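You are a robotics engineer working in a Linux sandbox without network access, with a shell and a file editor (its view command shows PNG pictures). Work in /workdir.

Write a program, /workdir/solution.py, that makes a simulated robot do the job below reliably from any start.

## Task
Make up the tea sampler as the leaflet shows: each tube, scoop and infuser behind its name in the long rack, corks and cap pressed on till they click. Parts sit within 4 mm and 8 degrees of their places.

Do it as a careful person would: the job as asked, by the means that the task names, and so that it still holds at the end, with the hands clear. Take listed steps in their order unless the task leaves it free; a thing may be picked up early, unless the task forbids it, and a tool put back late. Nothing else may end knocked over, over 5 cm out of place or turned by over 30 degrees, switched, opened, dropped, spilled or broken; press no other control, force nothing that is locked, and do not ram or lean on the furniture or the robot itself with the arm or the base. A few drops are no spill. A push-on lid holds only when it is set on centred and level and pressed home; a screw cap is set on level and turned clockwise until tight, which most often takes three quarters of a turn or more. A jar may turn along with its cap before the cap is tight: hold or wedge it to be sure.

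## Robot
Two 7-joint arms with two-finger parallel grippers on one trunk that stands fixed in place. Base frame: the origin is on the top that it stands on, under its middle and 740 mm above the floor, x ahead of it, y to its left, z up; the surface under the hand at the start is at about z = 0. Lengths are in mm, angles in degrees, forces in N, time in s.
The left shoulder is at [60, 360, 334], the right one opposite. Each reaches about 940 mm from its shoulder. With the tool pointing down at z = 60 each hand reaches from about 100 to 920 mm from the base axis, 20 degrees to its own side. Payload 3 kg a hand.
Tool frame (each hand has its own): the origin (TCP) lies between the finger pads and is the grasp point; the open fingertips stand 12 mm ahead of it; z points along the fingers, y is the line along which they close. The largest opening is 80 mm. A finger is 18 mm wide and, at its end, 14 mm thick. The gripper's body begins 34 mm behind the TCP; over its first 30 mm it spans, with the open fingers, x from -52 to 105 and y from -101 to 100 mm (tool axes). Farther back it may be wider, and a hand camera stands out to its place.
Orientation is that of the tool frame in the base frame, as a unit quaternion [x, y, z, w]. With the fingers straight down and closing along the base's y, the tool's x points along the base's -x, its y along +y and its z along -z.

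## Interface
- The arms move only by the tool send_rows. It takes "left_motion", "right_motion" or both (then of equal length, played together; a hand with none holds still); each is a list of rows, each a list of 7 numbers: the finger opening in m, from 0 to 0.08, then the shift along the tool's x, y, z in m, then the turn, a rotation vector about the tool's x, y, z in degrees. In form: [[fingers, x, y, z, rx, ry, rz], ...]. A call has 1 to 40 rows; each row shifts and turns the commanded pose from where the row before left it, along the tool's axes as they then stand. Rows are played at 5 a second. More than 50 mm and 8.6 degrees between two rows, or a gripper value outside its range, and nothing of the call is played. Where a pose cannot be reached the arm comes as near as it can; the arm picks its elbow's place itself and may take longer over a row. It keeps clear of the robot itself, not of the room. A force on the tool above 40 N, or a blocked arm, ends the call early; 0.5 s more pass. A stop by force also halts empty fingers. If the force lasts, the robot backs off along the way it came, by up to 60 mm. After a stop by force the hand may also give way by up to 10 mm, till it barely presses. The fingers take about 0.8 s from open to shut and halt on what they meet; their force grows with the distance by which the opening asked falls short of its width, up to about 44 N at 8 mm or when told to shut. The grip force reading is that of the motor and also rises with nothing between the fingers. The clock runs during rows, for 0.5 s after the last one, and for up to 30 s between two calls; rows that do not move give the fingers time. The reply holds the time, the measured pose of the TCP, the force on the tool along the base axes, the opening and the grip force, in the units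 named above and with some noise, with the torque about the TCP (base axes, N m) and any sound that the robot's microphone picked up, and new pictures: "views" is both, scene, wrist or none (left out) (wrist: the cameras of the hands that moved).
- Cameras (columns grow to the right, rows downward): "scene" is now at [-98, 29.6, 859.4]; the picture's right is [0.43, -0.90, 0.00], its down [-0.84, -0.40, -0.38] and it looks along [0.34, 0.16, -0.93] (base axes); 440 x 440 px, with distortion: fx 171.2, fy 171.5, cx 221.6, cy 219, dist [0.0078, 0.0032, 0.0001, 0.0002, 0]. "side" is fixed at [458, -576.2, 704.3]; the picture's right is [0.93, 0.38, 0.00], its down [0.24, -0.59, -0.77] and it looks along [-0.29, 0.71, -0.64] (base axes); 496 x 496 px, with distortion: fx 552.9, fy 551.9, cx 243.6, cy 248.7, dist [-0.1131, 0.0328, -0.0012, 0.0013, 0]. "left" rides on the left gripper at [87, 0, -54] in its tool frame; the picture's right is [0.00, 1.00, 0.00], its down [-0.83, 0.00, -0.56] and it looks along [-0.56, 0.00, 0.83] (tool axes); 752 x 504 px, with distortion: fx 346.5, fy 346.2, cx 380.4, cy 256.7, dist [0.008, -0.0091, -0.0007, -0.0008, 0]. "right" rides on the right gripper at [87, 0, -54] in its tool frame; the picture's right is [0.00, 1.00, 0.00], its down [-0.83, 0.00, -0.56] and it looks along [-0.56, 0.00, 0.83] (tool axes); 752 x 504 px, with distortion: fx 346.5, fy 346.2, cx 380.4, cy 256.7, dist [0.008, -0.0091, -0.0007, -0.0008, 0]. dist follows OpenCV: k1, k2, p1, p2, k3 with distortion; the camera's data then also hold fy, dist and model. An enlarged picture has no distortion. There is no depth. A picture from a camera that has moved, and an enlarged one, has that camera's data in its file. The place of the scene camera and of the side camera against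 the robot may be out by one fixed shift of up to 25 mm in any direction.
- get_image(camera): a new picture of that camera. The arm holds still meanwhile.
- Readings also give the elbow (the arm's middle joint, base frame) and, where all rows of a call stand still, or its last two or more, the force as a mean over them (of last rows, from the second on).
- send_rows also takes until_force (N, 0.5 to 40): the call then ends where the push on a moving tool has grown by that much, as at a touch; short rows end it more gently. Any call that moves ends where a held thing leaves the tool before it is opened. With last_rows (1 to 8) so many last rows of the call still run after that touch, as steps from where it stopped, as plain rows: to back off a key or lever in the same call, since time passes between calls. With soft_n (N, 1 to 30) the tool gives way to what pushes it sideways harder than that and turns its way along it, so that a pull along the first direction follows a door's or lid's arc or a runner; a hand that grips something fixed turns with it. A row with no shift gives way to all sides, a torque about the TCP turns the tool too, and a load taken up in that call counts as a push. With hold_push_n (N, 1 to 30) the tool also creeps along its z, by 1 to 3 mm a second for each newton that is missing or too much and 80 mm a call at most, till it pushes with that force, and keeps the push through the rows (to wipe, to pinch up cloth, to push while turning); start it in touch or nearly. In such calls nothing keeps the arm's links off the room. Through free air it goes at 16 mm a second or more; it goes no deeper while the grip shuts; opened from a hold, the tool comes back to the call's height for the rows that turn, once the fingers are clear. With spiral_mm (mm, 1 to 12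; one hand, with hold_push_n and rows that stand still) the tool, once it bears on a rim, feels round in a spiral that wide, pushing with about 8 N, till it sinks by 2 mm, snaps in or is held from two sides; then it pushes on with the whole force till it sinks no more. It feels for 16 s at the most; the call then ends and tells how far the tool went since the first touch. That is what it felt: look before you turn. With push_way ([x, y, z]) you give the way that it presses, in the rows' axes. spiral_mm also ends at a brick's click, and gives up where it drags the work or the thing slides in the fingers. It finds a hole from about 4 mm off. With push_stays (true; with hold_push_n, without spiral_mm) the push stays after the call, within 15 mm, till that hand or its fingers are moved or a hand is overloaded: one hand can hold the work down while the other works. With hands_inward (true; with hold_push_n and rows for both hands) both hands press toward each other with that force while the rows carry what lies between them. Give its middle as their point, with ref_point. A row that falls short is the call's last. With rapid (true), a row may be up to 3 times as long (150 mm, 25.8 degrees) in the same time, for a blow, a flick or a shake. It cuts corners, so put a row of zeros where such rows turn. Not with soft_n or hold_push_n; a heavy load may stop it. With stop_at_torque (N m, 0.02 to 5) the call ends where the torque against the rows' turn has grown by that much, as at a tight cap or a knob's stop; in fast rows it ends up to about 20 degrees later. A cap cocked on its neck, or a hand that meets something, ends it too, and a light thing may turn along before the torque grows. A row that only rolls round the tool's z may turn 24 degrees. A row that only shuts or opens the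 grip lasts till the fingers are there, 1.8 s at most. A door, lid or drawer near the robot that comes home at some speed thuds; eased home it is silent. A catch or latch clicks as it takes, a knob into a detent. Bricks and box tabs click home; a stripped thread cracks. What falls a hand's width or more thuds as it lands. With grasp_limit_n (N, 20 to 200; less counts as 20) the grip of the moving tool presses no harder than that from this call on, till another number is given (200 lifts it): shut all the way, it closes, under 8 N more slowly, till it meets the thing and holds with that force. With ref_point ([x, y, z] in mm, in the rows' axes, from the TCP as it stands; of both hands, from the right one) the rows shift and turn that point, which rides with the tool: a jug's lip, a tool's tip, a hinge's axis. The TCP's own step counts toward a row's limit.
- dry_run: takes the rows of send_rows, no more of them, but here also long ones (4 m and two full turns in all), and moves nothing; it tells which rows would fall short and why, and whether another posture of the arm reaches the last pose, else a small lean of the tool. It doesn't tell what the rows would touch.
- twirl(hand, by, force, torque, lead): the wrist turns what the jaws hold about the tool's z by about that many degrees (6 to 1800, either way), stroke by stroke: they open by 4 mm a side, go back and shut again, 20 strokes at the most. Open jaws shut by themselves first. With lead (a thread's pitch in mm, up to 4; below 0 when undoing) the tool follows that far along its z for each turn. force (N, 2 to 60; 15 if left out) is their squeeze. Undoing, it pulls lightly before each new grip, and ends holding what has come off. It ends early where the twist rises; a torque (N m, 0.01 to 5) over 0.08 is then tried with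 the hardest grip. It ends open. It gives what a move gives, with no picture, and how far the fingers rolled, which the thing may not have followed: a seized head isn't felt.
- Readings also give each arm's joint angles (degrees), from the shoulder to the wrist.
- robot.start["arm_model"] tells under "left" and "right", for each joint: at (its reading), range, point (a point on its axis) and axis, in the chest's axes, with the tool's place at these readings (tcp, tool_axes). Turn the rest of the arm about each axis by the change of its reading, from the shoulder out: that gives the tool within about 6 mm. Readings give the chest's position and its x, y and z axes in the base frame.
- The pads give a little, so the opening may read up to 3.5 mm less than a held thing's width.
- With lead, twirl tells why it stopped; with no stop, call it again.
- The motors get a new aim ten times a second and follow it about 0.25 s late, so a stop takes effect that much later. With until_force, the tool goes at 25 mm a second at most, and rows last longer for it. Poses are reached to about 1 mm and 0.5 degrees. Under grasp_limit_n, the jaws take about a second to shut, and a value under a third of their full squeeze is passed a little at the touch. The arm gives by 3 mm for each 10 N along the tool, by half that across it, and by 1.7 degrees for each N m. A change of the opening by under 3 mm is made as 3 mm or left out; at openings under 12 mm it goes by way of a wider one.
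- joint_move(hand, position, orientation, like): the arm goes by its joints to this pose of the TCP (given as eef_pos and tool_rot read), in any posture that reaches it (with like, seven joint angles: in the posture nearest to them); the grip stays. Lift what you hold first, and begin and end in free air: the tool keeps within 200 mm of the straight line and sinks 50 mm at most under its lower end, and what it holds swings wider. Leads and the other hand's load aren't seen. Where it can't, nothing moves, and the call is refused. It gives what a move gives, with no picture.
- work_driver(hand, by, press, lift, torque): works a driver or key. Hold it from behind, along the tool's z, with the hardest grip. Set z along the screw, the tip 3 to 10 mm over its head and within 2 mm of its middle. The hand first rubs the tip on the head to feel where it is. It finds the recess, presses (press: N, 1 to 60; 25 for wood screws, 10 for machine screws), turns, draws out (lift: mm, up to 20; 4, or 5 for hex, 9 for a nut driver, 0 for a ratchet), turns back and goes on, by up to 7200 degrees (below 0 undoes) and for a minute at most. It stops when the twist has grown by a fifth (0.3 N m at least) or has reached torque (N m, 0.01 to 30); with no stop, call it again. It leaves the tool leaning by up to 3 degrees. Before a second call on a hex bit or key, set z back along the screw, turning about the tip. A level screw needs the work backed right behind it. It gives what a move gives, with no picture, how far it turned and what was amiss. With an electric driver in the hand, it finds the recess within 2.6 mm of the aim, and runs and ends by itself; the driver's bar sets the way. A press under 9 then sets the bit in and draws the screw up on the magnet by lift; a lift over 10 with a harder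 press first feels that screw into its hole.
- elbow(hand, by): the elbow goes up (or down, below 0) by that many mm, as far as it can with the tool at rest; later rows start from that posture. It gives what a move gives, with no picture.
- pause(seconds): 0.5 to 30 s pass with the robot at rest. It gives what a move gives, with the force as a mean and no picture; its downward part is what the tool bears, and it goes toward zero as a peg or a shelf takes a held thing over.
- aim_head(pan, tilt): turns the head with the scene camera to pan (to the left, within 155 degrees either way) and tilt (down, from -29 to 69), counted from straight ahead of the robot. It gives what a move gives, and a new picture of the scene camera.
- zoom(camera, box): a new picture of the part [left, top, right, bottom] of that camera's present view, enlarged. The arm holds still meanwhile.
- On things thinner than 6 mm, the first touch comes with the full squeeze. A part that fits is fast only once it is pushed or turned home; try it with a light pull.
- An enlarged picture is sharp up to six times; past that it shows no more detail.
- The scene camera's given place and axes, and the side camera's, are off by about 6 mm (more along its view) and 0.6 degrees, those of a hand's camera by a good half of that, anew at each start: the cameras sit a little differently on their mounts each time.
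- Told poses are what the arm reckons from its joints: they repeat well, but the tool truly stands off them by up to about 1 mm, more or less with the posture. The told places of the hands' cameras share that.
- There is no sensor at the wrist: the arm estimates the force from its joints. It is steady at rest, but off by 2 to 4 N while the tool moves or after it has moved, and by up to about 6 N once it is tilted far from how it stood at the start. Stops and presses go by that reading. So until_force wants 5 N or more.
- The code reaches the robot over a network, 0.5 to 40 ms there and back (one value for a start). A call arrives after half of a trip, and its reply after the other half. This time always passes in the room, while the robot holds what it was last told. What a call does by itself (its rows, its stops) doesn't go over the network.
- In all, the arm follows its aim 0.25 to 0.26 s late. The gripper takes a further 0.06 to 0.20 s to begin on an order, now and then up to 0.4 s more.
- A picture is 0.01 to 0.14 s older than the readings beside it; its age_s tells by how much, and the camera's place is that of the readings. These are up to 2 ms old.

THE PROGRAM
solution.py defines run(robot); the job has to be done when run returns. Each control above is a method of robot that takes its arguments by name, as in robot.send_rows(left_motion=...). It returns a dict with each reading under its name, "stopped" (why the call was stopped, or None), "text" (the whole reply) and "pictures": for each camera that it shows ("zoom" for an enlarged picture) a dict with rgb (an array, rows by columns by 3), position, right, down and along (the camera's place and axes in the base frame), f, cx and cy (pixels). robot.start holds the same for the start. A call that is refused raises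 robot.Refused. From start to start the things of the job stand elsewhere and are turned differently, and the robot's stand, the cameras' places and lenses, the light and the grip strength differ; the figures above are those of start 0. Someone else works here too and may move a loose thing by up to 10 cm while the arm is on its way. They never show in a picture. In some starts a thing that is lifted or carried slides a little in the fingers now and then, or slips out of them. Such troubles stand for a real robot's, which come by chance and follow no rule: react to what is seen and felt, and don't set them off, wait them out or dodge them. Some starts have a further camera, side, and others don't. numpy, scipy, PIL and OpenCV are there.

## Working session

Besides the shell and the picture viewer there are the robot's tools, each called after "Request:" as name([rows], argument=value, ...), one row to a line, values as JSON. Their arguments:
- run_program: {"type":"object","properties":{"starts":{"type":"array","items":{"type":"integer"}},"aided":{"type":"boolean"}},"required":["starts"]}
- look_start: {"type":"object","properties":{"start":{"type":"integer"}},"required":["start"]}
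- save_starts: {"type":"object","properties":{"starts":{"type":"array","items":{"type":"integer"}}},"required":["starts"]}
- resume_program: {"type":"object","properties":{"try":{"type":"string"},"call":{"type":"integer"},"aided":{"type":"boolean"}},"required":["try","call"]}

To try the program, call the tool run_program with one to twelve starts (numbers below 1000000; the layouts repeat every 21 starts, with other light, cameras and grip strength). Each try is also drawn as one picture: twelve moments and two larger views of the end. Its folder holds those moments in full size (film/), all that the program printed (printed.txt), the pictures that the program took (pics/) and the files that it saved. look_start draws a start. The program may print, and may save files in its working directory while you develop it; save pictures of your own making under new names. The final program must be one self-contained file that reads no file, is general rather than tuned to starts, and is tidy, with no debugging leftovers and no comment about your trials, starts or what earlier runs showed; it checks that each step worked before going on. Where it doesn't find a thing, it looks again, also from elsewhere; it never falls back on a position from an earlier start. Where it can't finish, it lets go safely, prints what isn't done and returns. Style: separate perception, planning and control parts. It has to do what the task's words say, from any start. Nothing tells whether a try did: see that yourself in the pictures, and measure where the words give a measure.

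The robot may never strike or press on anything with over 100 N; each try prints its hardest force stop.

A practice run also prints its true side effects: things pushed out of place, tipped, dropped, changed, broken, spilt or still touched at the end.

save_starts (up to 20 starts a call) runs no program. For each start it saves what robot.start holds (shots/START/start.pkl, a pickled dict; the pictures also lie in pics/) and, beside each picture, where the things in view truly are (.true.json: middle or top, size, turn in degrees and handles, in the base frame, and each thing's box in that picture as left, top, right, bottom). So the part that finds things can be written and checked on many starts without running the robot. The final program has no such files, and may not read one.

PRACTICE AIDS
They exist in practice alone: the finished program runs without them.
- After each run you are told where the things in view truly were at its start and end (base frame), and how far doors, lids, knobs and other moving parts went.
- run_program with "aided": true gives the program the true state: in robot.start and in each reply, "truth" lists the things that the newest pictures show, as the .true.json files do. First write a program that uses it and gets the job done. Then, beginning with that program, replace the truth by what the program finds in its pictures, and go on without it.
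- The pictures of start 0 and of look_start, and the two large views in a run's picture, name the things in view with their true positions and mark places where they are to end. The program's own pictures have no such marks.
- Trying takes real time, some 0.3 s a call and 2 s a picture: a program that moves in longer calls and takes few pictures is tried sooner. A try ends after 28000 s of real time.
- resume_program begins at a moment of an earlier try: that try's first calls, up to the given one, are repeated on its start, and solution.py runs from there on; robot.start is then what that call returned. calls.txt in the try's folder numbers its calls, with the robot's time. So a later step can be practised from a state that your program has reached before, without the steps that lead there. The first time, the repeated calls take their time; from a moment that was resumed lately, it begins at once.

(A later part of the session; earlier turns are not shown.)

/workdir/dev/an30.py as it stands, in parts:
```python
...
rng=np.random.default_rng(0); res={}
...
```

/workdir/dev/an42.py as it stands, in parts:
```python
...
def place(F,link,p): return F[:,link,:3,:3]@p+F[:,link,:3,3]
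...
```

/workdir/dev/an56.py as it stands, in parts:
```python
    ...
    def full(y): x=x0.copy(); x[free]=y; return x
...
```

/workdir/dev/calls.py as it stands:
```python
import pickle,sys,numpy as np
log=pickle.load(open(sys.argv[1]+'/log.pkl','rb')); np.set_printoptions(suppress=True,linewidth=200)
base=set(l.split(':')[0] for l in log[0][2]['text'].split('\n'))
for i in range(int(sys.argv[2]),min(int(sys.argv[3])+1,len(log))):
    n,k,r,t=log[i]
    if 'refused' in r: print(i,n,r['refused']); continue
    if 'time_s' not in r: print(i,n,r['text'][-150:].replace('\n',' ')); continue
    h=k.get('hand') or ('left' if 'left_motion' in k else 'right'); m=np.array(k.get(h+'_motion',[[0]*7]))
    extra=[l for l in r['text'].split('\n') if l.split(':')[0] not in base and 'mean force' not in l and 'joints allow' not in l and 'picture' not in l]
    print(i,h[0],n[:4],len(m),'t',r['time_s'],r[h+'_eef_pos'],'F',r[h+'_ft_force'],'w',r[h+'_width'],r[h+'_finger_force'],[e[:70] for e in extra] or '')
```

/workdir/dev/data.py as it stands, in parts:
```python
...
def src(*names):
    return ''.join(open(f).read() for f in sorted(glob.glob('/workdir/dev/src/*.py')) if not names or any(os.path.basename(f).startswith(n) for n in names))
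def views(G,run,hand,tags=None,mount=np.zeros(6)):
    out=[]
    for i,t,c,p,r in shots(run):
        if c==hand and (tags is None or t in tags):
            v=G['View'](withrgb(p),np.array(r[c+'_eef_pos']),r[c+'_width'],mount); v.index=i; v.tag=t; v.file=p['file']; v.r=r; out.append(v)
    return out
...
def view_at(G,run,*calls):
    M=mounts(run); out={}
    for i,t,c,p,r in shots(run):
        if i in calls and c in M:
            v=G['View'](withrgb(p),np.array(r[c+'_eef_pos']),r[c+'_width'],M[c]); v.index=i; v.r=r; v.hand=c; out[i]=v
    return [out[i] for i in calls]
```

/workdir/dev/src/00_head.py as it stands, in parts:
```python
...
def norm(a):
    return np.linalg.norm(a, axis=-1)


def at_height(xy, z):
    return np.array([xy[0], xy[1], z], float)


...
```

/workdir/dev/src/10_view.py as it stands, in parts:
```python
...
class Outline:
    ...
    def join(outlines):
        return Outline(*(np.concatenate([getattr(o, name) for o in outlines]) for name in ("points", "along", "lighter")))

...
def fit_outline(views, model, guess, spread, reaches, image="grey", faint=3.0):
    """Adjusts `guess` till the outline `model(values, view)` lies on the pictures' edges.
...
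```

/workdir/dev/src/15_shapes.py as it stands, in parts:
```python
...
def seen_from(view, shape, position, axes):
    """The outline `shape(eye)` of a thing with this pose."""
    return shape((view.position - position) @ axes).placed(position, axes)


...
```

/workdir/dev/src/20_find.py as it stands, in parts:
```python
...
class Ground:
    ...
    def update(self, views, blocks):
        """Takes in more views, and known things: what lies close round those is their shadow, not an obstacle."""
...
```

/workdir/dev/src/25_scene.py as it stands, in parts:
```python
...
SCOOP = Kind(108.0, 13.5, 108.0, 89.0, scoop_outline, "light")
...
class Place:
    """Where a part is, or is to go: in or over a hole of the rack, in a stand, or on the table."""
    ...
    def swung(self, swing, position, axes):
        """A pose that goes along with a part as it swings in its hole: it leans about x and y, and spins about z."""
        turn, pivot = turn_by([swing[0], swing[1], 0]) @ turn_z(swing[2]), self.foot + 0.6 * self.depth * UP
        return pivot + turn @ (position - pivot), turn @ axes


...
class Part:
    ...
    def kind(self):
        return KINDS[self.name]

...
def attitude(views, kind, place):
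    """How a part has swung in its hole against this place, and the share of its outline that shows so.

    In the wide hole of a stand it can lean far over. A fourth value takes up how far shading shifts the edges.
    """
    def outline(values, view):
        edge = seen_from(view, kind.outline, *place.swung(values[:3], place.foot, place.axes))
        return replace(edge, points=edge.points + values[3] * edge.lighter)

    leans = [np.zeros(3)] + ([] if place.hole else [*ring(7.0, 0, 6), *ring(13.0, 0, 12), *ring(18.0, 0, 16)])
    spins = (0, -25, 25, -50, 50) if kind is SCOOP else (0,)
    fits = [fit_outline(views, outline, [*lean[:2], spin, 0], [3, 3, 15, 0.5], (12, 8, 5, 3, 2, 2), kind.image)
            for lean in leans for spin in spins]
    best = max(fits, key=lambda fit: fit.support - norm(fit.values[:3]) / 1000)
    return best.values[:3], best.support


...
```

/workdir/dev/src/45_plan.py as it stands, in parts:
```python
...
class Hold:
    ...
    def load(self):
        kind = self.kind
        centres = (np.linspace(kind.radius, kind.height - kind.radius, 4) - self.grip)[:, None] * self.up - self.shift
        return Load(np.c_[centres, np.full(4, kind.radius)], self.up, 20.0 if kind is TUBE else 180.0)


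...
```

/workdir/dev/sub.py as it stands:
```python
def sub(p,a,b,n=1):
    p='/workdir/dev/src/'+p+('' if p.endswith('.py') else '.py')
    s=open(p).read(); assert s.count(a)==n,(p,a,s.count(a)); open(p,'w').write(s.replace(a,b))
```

```bash
cd /workdir; cat dev/crop.py | head -40; cat dev/an73.py | head -60; python dev/calls.py 032_start172 585 652 | grep -i -E "wrist|joint_move" | cut -c1-150 | tail -30
```

```text
import sys; sys.path.insert(0,'dev')
from data import *
G={}; exec(src(),G); G['note']=lambda *a:None
run=sys.argv[1]; pt=np.array(list(map(float,sys.argv[2].split(',')))); half=int(sys.argv[3]); calls=list(map(int,sys.argv[4:]))
vs=view_at(G,run,*calls); ims=[draw(v,[pt[None]],pt,half,380) for v in vs]
while len(ims)%4 and len(ims)>4: ims.append(ims[0]*0)
cv2.imwrite('/tmp/crop.png',np.vstack([np.hstack(ims[i:i+4]) for i in range(0,len(ims),4)]))
import sys,re,time; sys.path.insert(0,'dev')
from data import *
G={}; exec(src(),G); G['note']=lambda *a:None; globals().update(G); np.set_printoptions(precision=1,suppress=True)
if sys.argv[1]=='t':
    pl=Place(np.array([256.,-312,6]),0,depth=19)
    for calls in ((76,79),(76,),(79,),(61,76),(39,42)):
        sw,su=attitude(view_at(G,'runs/031_start8',*calls),TUBE,pl); f,ax=pl.swung(sw,pl.foot,pl.axes); print(calls,sw,round(su,2),f+50*ax[:,2])
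    # scoop supports, grey against light
    out=[]
    for run in sorted(glob.glob('runs/031_*'))+sorted(glob.glob('runs/025_*')):
        log=pickle.load(open(run+'/log.pkl','rb'))
        L=[int(l.split()[0]) for l in open(run+'/notes.txt') if re.match(r'\d+ see scoop',l)]
        for v in view_at(G,run,*L) if L else []:
            T=[t for t in log[v.index][2].get('truth',[]) if 'scoop' in t['name']]
            if not T or T[0]['tilt']>1: continue
            T=T[0]; pl=Place(at_height(T['centre'],T['centre'][2]-54),T['yaw']-90)
            r=[locate([v],replace(SCOOP,image=im),pl,[TOP],4.0) for im in ('grey','light')]
            out.append([x for p,s in r for x in (s,norm((p.foot-pl.foot)[:2]))])
    out=np.array(out); out=out[out[:,0]>0]; print(len(out)); np.set_printoptions(precision=2); print(np.percentile(out,[0,5,50,95,100],axis=0))
else:
  E=[]
  for run,calls,name,T,t0 in pickle.load(open('dev/att.pkl','rb')):
    if T['tilt']>30 or run[5:8] not in('031','030') or name!='scoop': continue
    rack=T['centre'][2]>62
    if rack or T['tilt']<4: continue
    pl=Place(at_height(t0[0]['centre'],6),t0[0]['yaw']-90,depth=19)
    sw,su=attitude(view_at(G,run,*calls),KINDS[name],pl); foot,ax=pl.swung(sw,pl.foot,pl.axes); mid=foot+54*ax[:,2]
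    e=norm((mid-T['centre'])[:2]); dy=wrap(pl.yaw+sw[2]-T['yaw']+90); E.append((e,abs(dy),su))
    if e>2 or abs(dy)>4 or su<.6: print(run[5:],calls[1],sw,round(su,2),round(e,1),round(dy))
  print(len(E),np.percentile(E,[5,50,95],axis=0))Traceback (most recent call last):
  File "/workdir/dev/calls.py", line 2, in <module>
    log=pickle.load(open(sys.argv[1]+'/log.pkl','rb')); np.set_printoptions(suppress=True,linewidth=200)
                    ~~~~^^^^^^^^^^^^^^^^^^^^^^^^^^^^^
FileNotFoundError: [Errno 2] No such file or directory: '032_start172/log.pkl'
```

```bash
cd /workdir; cat > /tmp/a.py <<'E'
import sys,re; sys.path.insert(0,'dev')
from data import *
G={}; exec(src(),G); G['note']=lambda *a:None; globals().update(G); np.set_printoptions(precision=1,suppress=True)
run='runs/032_start172'
log=pickle.load(open(run+'/log.pkl','rb'))
for i in range(560,655):
    r=log[i][2]
    T=[t for t in r.get('truth',[]) if 'scoop' in t['name']]
    if T: print(i,log[i][0],list(log[i][1].keys())[:1],np.array(T[0]['centre']),T[0]['yaw'],T[0]['tilt'])
E
python /tmp/a.py
```

```text
560 send_rows ['left_motion'] [263. 405. 124.] -56.0 0
561 send_rows ['left_motion'] [264. 405.  66.] -56.0 0
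562 send_rows ['left_motion'] [264. 405.  66.] -56.0 0
563 send_rows ['left_motion'] [264. 405.  66.] -56.0 0
564 send_rows ['left_motion'] [264. 405.  66.] -56.0 0
565 send_rows ['left_motion'] [264. 405.  66.] -56.0 0
566 joint_move ['hand'] [264. 405.  66.] -56.0 0
567 joint_move ['hand'] [264. 405.  66.] -56.0 0
568 send_rows ['left_motion'] [264. 405.  66.] -56.0 0
569 joint_move ['hand'] [264. 405.  66.] -56.0 0
570 send_rows ['left_motion'] [264. 405.  66.] -56.0 0
571 joint_move ['hand'] [264. 405.  66.] -56.0 0
572 send_rows ['left_motion'] [264. 405.  66.] -56.0 0
573 dry_run ['left_motion'] [264. 405.  66.] -56.0 0
574 send_rows ['left_motion'] [264. 405.  66.] -56.0 0
575 dry_run ['left_motion'] [264. 405.  66.] -56.0 0
576 send_rows ['left_motion'] [264. 405.  66.] -56.0 0
577 send_rows ['left_motion'] [264. 405.  66.] -56.0 0
578 send_rows ['left_motion'] [264. 405.  66.] -56.0 1
579 send_rows ['left_motion'] [263. 404.  66.] -85.0 2
580 send_rows ['left_motion'] [265. 404.  66.] -85.0 0
581 send_rows ['left_motion'] [265. 404.  66.] -85.0 0
582 send_rows ['left_motion'] [265. 404.  66.] -85.0 0
583 joint_move ['hand'] [265. 404.  66.] -85.0 0
584 joint_move ['hand'] [265. 404.  66.] -85.0 0
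585 joint_move ['hand'] [265. 404.  66.] -85.0 0
586 joint_move ['hand'] [265. 404.  66.] -85.0 0
587 joint_move ['hand'] [265. 404.  66.] -85.0 0
588 joint_move ['hand'] [265. 404.  66.] -85.0 0
589 joint_move ['hand'] [265. 404.  66.] -85.0 0
590 send_rows ['left_motion'] [265. 404.  66.] -85.0 0
591 joint_move ['hand'] [265. 404.  66.] -85.0 0
592 joint_move ['hand'] [265. 404.  66.] -85.0 0
593 send_rows ['left_motion'] [265. 404.  66.] -85.0 0
594 joint_move ['hand'] [265. 404.  66.] -85.0 0
595 joint_move ['hand'] [265. 404.  66.] -85.0 0
596 joint_move ['hand'] [265. 404.  66.] -85.0 0
597 send_rows ['left_motion'] [265. 404.  66.] -85.0 0
598 dry_run ['left_motion'] [265. 404.  66.] -85.0 0
599 send_rows ['left_motion'] [265. 404.  66.] -85.0 0
600 dry_run ['left_motion'] [265. 404.  66.] -85.0 0
601 send_rows ['left_motion'] [265. 404.  66.] -85.0 0
602 send_rows ['left_motion'] [265. 404.  66.] -85.0 0
603 send_rows ['left_motion'] [265. 404.  66.] -85.0 0
604 send_rows ['left_motion'] [264. 404.  66.] -88.0 1
605 send_rows ['left_motion'] [265. 404.  66.] -88.0 0
606 send_rows ['left_motion'] [265. 404.  66.] -88.0 0
607 send_rows ['left_motion'] [265. 404.  66.] -88.0 0
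608 joint_move ['hand'] [265. 404.  66.] -88.0 0
609 joint_move ['hand'] [265. 404.  66.] -88.0 0
610 send_rows ['left_motion'] [265. 404.  66.] -88.0 0
611 joint_move ['hand'] [265. 404.  66.] -88.0 0
612 joint_move ['hand'] [265. 404.  66.] -88.0 0
613 joint_move ['hand'] [265. 404.  66.] -88.0 0
614 joint_move ['hand'] [265. 404.  66.] -88.0 0
615 joint_move ['hand'] [265. 404.  66.] -88.0 0
616 joint_move ['hand'] [265. 404.  66.] -88.0 0
617 send_rows ['left_motion'] [265. 404.  66.] -88.0 0
618 joint_move ['hand'] [265. 404.  66.] -88.0 0
619 joint_move ['hand'] [265. 404.  66.] -88.0 0
620 joint_move ['hand'] [265. 404.  66.] -88.0 0
621 joint_move ['hand'] [265. 404.  66.] -88.0 0
622 joint_move ['hand'] [265. 404.  66.] -88.0 0
623 joint_move ['hand'] [265. 404.  66.] -88.0 0
624 joint_move ['hand'] [265. 404.  66.] -88.0 0
625 send_rows ['left_motion'] [265. 404.  66.] -88.0 0
626 dry_run ['left_motion'] [265. 404.  66.] -88.0 0
627 send_rows ['left_motion'] [265. 404.  66.] -88.0 0
628 dry_run ['left_motion'] [265. 404.  66.] -88.0 0
629 send_rows ['left_motion'] [265. 404.  66.] -88.0 0
630 send_rows ['left_motion'] [265. 404.  66.] -88.0 0
631 send_rows ['left_motion'] [265. 404.  66.] -88.0 0
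632 send_rows ['left_motion'] [263. 404.  66.] -81.0 2
633 send_rows ['left_motion'] [265. 404.  66.] -81.0 0
634 send_rows ['left_motion'] [265. 404.  66.] -81.0 0
635 send_rows ['left_motion'] [265. 404.  66.] -81.0 0
636 joint_move ['hand'] [265. 404.  66.] -81.0 0
637 joint_move ['hand'] [265. 404.  66.] -81.0 0
638 joint_move ['hand'] [265. 404.  66.] -81.0 0
639 joint_move ['hand'] [265. 404.  66.] -81.0 0
640 send_rows ['left_motion'] [265. 404.  66.] -81.0 0
641 joint_move ['hand'] [265. 404.  66.] -81.0 0
642 joint_move ['hand'] [265. 404.  66.] -81.0 0
643 joint_move ['hand'] [265. 404.  66.] -81.0 0
644 joint_move ['hand'] [265. 404.  66.] -81.0 0
645 joint_move ['hand'] [265. 404.  66.] -81.0 0
646 joint_move ['hand'] [265. 404.  66.] -81.0 0
647 joint_move ['hand'] [265. 404.  66.] -81.0 0
648 joint_move ['hand'] [265. 404.  66.] -81.0 0
649 joint_move ['hand'] [265. 404.  66.] -81.0 0
650 send_rows ['left_motion'] [265. 404.  66.] -81.0 0
651 joint_move ['hand'] [265. 404.  66.] -81.0 0
652 joint_move ['hand'] [265. 404.  66.] -81.0 0
653 joint_move ['hand'] [265. 404.  66.] -81.0 0
654 joint_move ['hand'] [265. 404.  66.] -81.0 0
```

```bash
cd /workdir; python dev/crop.py runs/032_start172 265,404,115 40 590 593 610 617 640 650; cat > /tmp/a.py <<'E'
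import sys,re; sys.path.insert(0,'dev')
from data import *
G={}; exec(src(),G); G['note']=lambda *a:None; globals().update(G); np.set_printoptions(precision=1,suppress=True)
run='runs/032_start172'
for calls,yaw in (((590,593),-85),((610,617),-88),((640,650),-81)):
    pl=Place(np.array([265.,404,12]),yaw-90,'scoop',30)
    for cs in (calls,calls[:1],calls[1:]):
        vs=view_at(G,run,*cs); print(cs,*attitude(vs,SCOOP,pl),[(v.position-pl.foot-[0,0,108]).round() for v in vs])
E
python /tmp/a.py
```

```text
(590, 593) [-0.6 -0.7  1.4] 0.9270833333333334 [array([ 26., 141., 209.]), array([123.,  69., 210.])]
(590,) [-0.7 -0.9  0.9] 0.9583333333333334 [array([ 26., 141., 209.])]
(593,) [-0.5 -0.4 -0.2] 0.9166666666666666 [array([123.,  69., 210.])]
(610, 617) [-0.3  0.  -3.9] 0.6354166666666666 [array([ 26., 141., 209.]), array([119., -74., 209.])]
(610,) [-0.6 -0.9  1.2] 0.9583333333333334 [array([ 26., 141., 209.])]
(617,) [-0.3  0.2 -0.4] 0.8958333333333334 [array([119., -74., 209.])]
(640, 650) [-0.2  0.1 -2.3] 0.6354166666666666 [array([ 26., 140., 210.]), array([119., -73., 210.])]
(640,) [-0.6 -0.8  2.7] 0.875 [array([ 26., 140., 210.])]
(650,) [-0.3  0.3 -0.2] 0.8958333333333334 [array([119., -73., 210.])]
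```

View /tmp/crop.png

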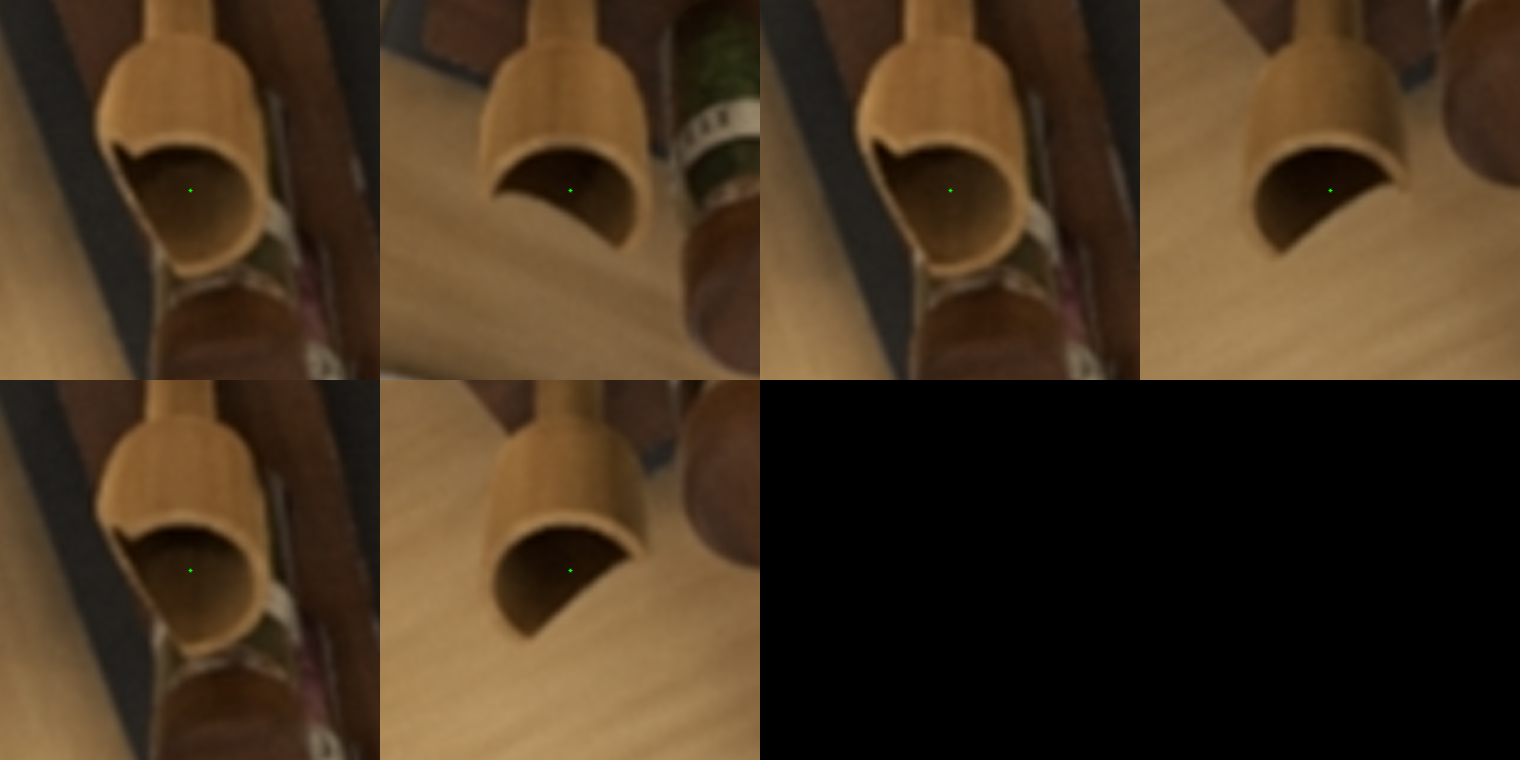

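```bash
cd /workdir; cp -r dev/src dev/src_bak13; cat dev/sub.py; cat > /tmp/e.py <<'E'
import sys; sys.path.insert(0,'dev')
from sub import sub
sub('25_scene.py','''    In the wide hole of a stand it can lean far over. A fourth value takes up how far shading shifts the edges.
    """
    def outline(values, view):
        edge = seen_from(view, kind.outline, *place.swung(values[:3], place.foot, place.axes))
        return replace(edge, points=edge.points + values[3] * edge.lighter)
''','''    In the wide hole of a stand it can lean far over. Further values take up how far shading shifts the edges,
    and how far each view is out.
    """
    def outline(values, view):
        edge = seen_from(view, kind.outline, *place.swung(values[:3], place.foot, place.axes))
        return replace(edge, points=edge.points + values[3] * edge.lighter + values[4:].reshape(-1, 3)[views.index(view)])
''')
sub('25_scene.py','''    fits = [fit_outline(views, outline, [*lean[:2], spin, 0], [3, 3, 15, 0.5], (12, 8, 5, 3, 2, 2), kind.image)
            for lean in leans for spin in spins]
''','''    spread = [3, 3, 15, 0.5] + [0.6] * 3 * len(views)
    fits = [fit_outline(views, outline, np.pad([*lean[:2], spin], (0, len(spread) - 3)), spread, (12, 8, 5, 3, 2, 2), kind.image)
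            for lean in leans for spin in spins]
''')
E
python /tmp/e.py
cat > dev/an80.py <<'E'
import sys,re,time; sys.path.insert(0,'dev')
from data import *
G={}; exec(src(),G); G['note']=lambda *a:None; globals().update(G); np.set_printoptions(precision=1,suppress=True)
O={}; exec(''.join(open(f).read() for f in sorted(glob.glob('dev/src_bak13/*.py'))),O); O['note']=G['note']
E=[]; rng=np.random.default_rng(0)
for run in sorted(glob.glob('runs/032_*'))+sorted(glob.glob('runs/031_*')):
    log=pickle.load(open(run+'/log.pkl','rb'))
    for l in open(run+'/notes.txt'):
        if ' attitude' not in l: continue
        i=int(l.split()[0])
        calls=[j for j in range(i,i-30,-1) if log[j][1].get('views')=='wrist'][:2][::-1]
        T=[t for t in log[i][2].get('truth',[]) if 'scoop' in t['name']]
        if not T or T[0]['centre'][2]<63 or T[0]['tilt']>3: continue
        T=T[0]; vs=view_at(G,run,*calls)
        if any(norm(v.position-T['centre'])>330 for v in vs): continue
        foot=at_height(T['centre'],12)+np.r_[rng.normal(size=2)*.7,0]; off=rng.uniform(-5,5)
        r=[]
        for H in (O,G):
            t=time.time(); sw,su=H['attitude'](vs,H['SCOOP'],H['Place'](foot,T['yaw']-90-off,'scoop',30)); r+=[sw[2]-off,su,norm(sw[:2])]
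        E.append(r)
E=np.array(E); print(len(E),time.time()-t); np.set_printoptions(precision=2); print(np.percentile(E,[0,5,50,95,100],axis=0)); print(E.std(0))
E
OMP_NUM_THREADS=1 python dev/an80.py
```

```text
def sub(p,a,b,n=1):
    p='/workdir/dev/src/'+p+('' if p.endswith('.py') else '.py')
    s=open(p).read(); assert s.count(a)==n,(p,a,s.count(a)); open(p,'w').write(s.replace(a,b))
48 0.5690603256225586
[[ -3.67   0.64   0.07 -11.76   0.69   0.06]
 [ -2.05   0.69   0.2   -2.12   0.76   0.18]
 [ -0.15   0.9    0.69  -0.12   0.91   0.66]
 [  2.48   1.     1.3    2.22   1.     1.27]
 [  4.83   1.     1.67   2.69   1.     1.62]]
[1.59 0.09 0.34 2.09 0.08 0.33]
```

```bash
cd /workdir; sed -i 's/^        E.append(r)/        E.append(r); abs(r[3])>2.5 or abs(r[0])>2.5 and 0; (abs(r[3])>2.3 or abs(r[0])>2.5) and print(run,calls,round(off,1),np.array(r),[(v.position-foot-[0,0,108]).round() for v in vs],T["yaw"])/' dev/an80.py; OMP_NUM_THREADS=1 python dev/an80.py
```

```text
runs/032_start171 [632, 635] 0.4 [2.6 0.9 0.6 1.2 0.9 0.6] [array([-55., 138., 213.]), array([118., -92., 214.])] -53.0
runs/032_start172 [568, 570] 1.5 [  4.8   0.8   1.7 -11.8   0.8   1.6] [array([ 50., 133., 210.]), array([ 72., 122., 210.])] -56.0
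runs/032_start172 [590, 593] 5.0 [0.7 0.9 1.3 2.3 0.9 1.2] [array([ 25., 141., 209.]), array([122.,  69., 210.])] -85.0
runs/032_start172 [640, 650] -3.6 [-3.7  0.7  0.7 -1.6  0.9  0.5] [array([ 27., 140., 210.]), array([120., -73., 210.])] -81.0
runs/032_start8 [662, 668] 4.3 [ 0.1  1.   0.6 -2.5  1.   0.6] [array([109.,  16., 161.]), array([ 57.,  93., 161.])] 126.0
runs/031_start12 [424, 426] 3.9 [-2.7  1.   0.6 -2.3  1.   0.6] [array([  12., -151.,  208.]), array([  62., -138.,  208.])] -49.0
runs/031_start154 [525, 527] -4.8 [2.6 0.8 1.3 2.7 0.8 1.3] [array([-122.,  -80.,  204.]), array([-122.,  -80.,  204.])] -83.0
runs/031_start4 [444, 454] -3.8 [1.5 0.9 0.3 2.3 0.9 0.3] [array([ 47., 138., 200.]), array([114., -91., 201.])] -54.0
48 0.6267092227935791
[[ -3.67   0.64   0.07 -11.76   0.69   0.06]
 [ -2.05   0.69   0.2   -2.12   0.76   0.18]
 [ -0.15   0.9    0.69  -0.12   0.91   0.66]
 [  2.48   1.     1.3    2.22   1.     1.27]
 [  4.83   1.     1.67   2.69   1.     1.62]]
[1.59 0.09 0.34 2.09 0.08 0.33]
```

```bash
cd /workdir; cat > /tmp/e.py <<'E'
import sys; sys.path.insert(0,'dev')
from sub import sub
sub('25_scene.py','''    spread = [3, 3, 15, 0.5] + [0.6] * 3 * len(views)
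    fits = [fit_outline(views, outline, np.pad([*lean[:2], spin], (0, len(spread) - 3)), spread, (12, 8, 5, 3, 2, 2), kind.image)
            for lean in leans for spin in spins]
    best = max(fits, key=lambda fit: fit.support - norm(fit.values[:3]) / 1000)
''','''    spread, slack = [3, 3, 15, 0.5], np.full(3 * len(views), 0.6)
    fits = [fit_outline(views, outline, [*lean[:2], spin, 0, *0 * slack], [*spread, *slack / 100], (12, 8, 5, 3, 2, 2), kind.image)
            for lean in leans for spin in spins]
    best = max(fits, key=lambda fit: fit.support - norm(fit.values[:3]) / 1000)
    best = fit_outline(views, outline, best.values, [*spread, *slack], (3, 2, 2), kind.image)
''')
E
python /tmp/e.py;  OMP_NUM_THREADS=1 python dev/an80.py; python dev/crop.py runs/032_start172 264,405,115 40 568 570
```

```text
runs/032_start171 [632, 635] 0.4 [2.6 0.9 0.6 0.3 0.9 0.6] [array([-55., 138., 213.]), array([118., -92., 214.])] -53.0
runs/032_start172 [568, 570] 1.5 [4.8 0.8 1.7 1.6 0.8 1.7] [array([ 50., 133., 210.]), array([ 72., 122., 210.])] -56.0
runs/032_start172 [640, 650] -3.6 [-3.7  0.7  0.7 -0.   0.9  0.5] [array([ 27., 140., 210.]), array([120., -73., 210.])] -81.0
runs/031_start12 [424, 426] 3.9 [-2.7  1.   0.6 -1.7  1.   0.6] [array([  12., -151.,  208.]), array([  62., -138.,  208.])] -49.0
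runs/031_start154 [525, 527] -4.8 [2.6 0.8 1.3 1.6 0.8 1.3] [array([-122.,  -80.,  204.]), array([-122.,  -80.,  204.])] -83.0
48 0.678023099899292
[[-3.67  0.64  0.07 -2.09  0.69  0.07]
 [-2.05  0.69  0.2  -1.57  0.76  0.18]
 [-0.15  0.9   0.69  0.12  0.91  0.66]
 [ 2.48  1.    1.3   1.7   1.    1.28]
 [ 4.83  1.    1.67  2.14  1.    1.65]]
[1.59 0.09 0.34 1.03 0.08 0.33]
```

View /tmp/crop.png

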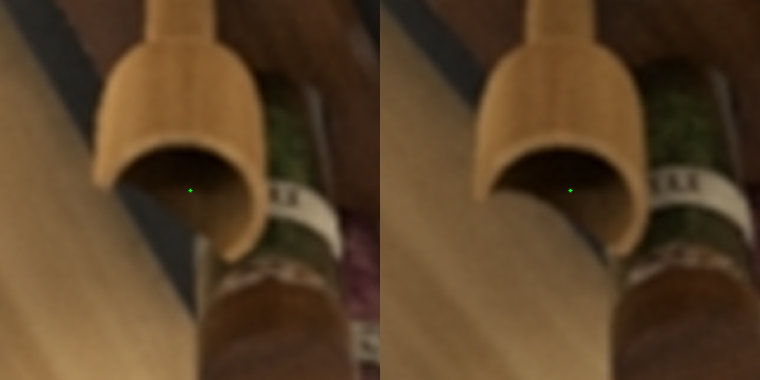

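```bash
cd /workdir; cat dev/plan_test.py; cat dev/log.py; head -c 600 runs/032_start176/calls.txt; ls runs/032_start176; cat dev/src/*.py | grep -v '^\s*note(' | awk 'length>120' | wc -l
```

```text
import sys,time; sys.path.insert(0,'dev')
from data import *
exec(src()); np.set_printoptions(precision=2,suppress=True,linewidth=200)
def load(n):
    sc=pickle.load(open('dev/sd%d.pkl'%n,'rb')); sc.barred=[]; sc.drawn=set()
    if len(sc.named('cork'))>8: sc.parts=[p for p in sc.parts if not (p.name=='cork' and p.place.lying)]
    return sc
def sim(n):
    sc=load(n); J={h:PARK for h in HANDS}; out=[]; t0=time.time()
    def do(part,c,end):
        h=c.hold.hand; J[other_hand(h)]=PARK; J[h]=c.put.hover; part.place=c.target
        out.append('%s%s%s%s%s'%(part.name[:2] if part.name!='cork' else 'k',h[0].upper(),c.hold.lean or '',c.hold.tip if c.hold.tip[0] else '','' if c.mark>=.5 else '(%.2f)'%c.mark)+end)
    def move(part,target):
        for k in range(3):
            d=part.kind.plug and clearing_drag(sc,part,J)
            if d: out.append('DRAG(%s %.2f)'%(d[1].hold.key[:2],d[1].mark)); sc.draw_stand(d[0],d[1].target.foot-d[0].place.foot)
            c=Planner(sc,part,J).plan(target)
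            if not c or c.mark<.13: pickle.dump((sc,part,target),open('/tmp/hard_%d_%s_%d.pkl'%(n%21,part.name,len(out)),'wb'))
            if not c: out.append('%s NONE'%part.name[:5]); part.place=target; return
            do(part,c,'' if c.target is target else '>')
            if c.target is target: return
    for part in [p for p in sc.parts if p.kind.plug]:
        c=early_carry(sc,part,J)
        if c: do(part,c,'!')
    for t in TEAS: move(sc.named(t)[0],sc.seat(t))
    corks=sc.named('cork'); D=norm(np.array([c.middle for c in corks])[:,None]-[sc.seat(t).foot for t in TEAS])**2
    for i,j in sorted(zip(*linear_sum_assignment(D)),key=lambda p:p[1]): move(corks[i],sc.seat(TEAS[j],'cork'))
    for t in ('scoop','infuser'): move(sc.named(t)[0],sc.seat(t))
    move(sc.named('cap')[0],sc.seat('infuser','cap'))
    print(n%21,round(time.time()-t0),' '.join(o for o in out if any(c in o for c in '(!>N')),flush=True)
if __name__=='__main__':
  for n in map(int,sys.argv[1:]): sim(n)


# ---- development logging
import pickle as _pk, time as _tm, os as _os
class _Spy:
    def __init__(s, robot):
        s._r = robot; s.Refused = robot.Refused; s.start = robot.start; s.log = []
        s._keep('start', {}, robot.start)
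    def _keep(s, name, k, r):
        d = {a: b for a, b in r.items() if a != 'pictures'}
        d['pics'] = {c: {a: b for a, b in p.items() if a != 'rgb'} for c, p in r.get('pictures', {}).items()}
        s.log.append((name, k, d, getattr(s, 'tag', None)))
    def __getattr__(s, name):
        if name.startswith('_') or name == 'tag': raise AttributeError(name)
        f = getattr(s._r, name)
        def call(**k):
            try: r = f(**k)
            except s.Refused as e:
                note('REFUSED', name, e); s.log.append((name, k, {'refused': str(e), 'pics': {}}, None)); raise
            s._keep(name, k, r)
            if r.get('stopped') and 'as was asked' not in r['stopped']: note('STOPPED', name, r['stopped'][:120])
            if r.get('heard') and r['heard'] != 'snap': note('HEARD', r['heard'])
            if 'out of reach' in r['text'] or 'fall short' in r['text']: note('SHORT', [l[:200] for l in r['text'].split('\n') if 'short' in l])
            if name == 'joint_move' and np.abs(np.array(r[k['hand'] + '_joint angles']) - k['like']).max() > 15: note('POSTURE', np.round(k['like']), np.round(r[k['hand'] + '_joint angles']))
            return r
        return call
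_notes = []; _spy = []
def note(*a):
    _notes.append('%d %s' % (len(_spy[0].log) - 1, ' '.join(str(x) for x in a))); open('notes.txt', 'a').write(_notes[-1] + '\n')
_run = run
def run(robot):
    np.set_printoptions(suppress=True, linewidth=200); spy = _Spy(robot); _spy[:] = [spy]; t = _tm.time(); c = _tm.process_time()
    try: _run(spy)
    finally:
        _pk.dump(spy.log, open('log.pkl', 'wb')); note('real', round(_tm.time() - t), 'cpu', round(_tm.process_time() - c))
1 1.2 s send_rows
2 2.5 s send_rows
3 4.7 s joint_move
4 6.8 s joint_move
5 9.2 s joint_move
6 10.9 s send_rows
7 12.6 s joint_move
8 13.5 s send_rows
9 15.2 s joint_move
10 16.1 s send_rows
11 17.8 s joint_move
12 20.0 s joint_move
13 23.4 s joint_move
14 24.3 s send_rows
15 25.8 s joint_move
16 26.8 s send_rows
17 28.6 s joint_move
18 29.6 s send_rows
19 33.3 s joint_move
20 34.3 s send_rows
21 37.3 s joint_move
22 38.2 s send_rows
23 44.3 s joint_move
24 45.3 s send_rows
25 48.5 s joint_move
26 50.9 s joint_move
27 53.2 s joint_move
28 55.9 s joint_move
29 58.5 s joint_move
30 60.6 s joint_calls.txt
film
film.png
log.pkl
notes.txt
pics
printed.txt
solution.py
38
```

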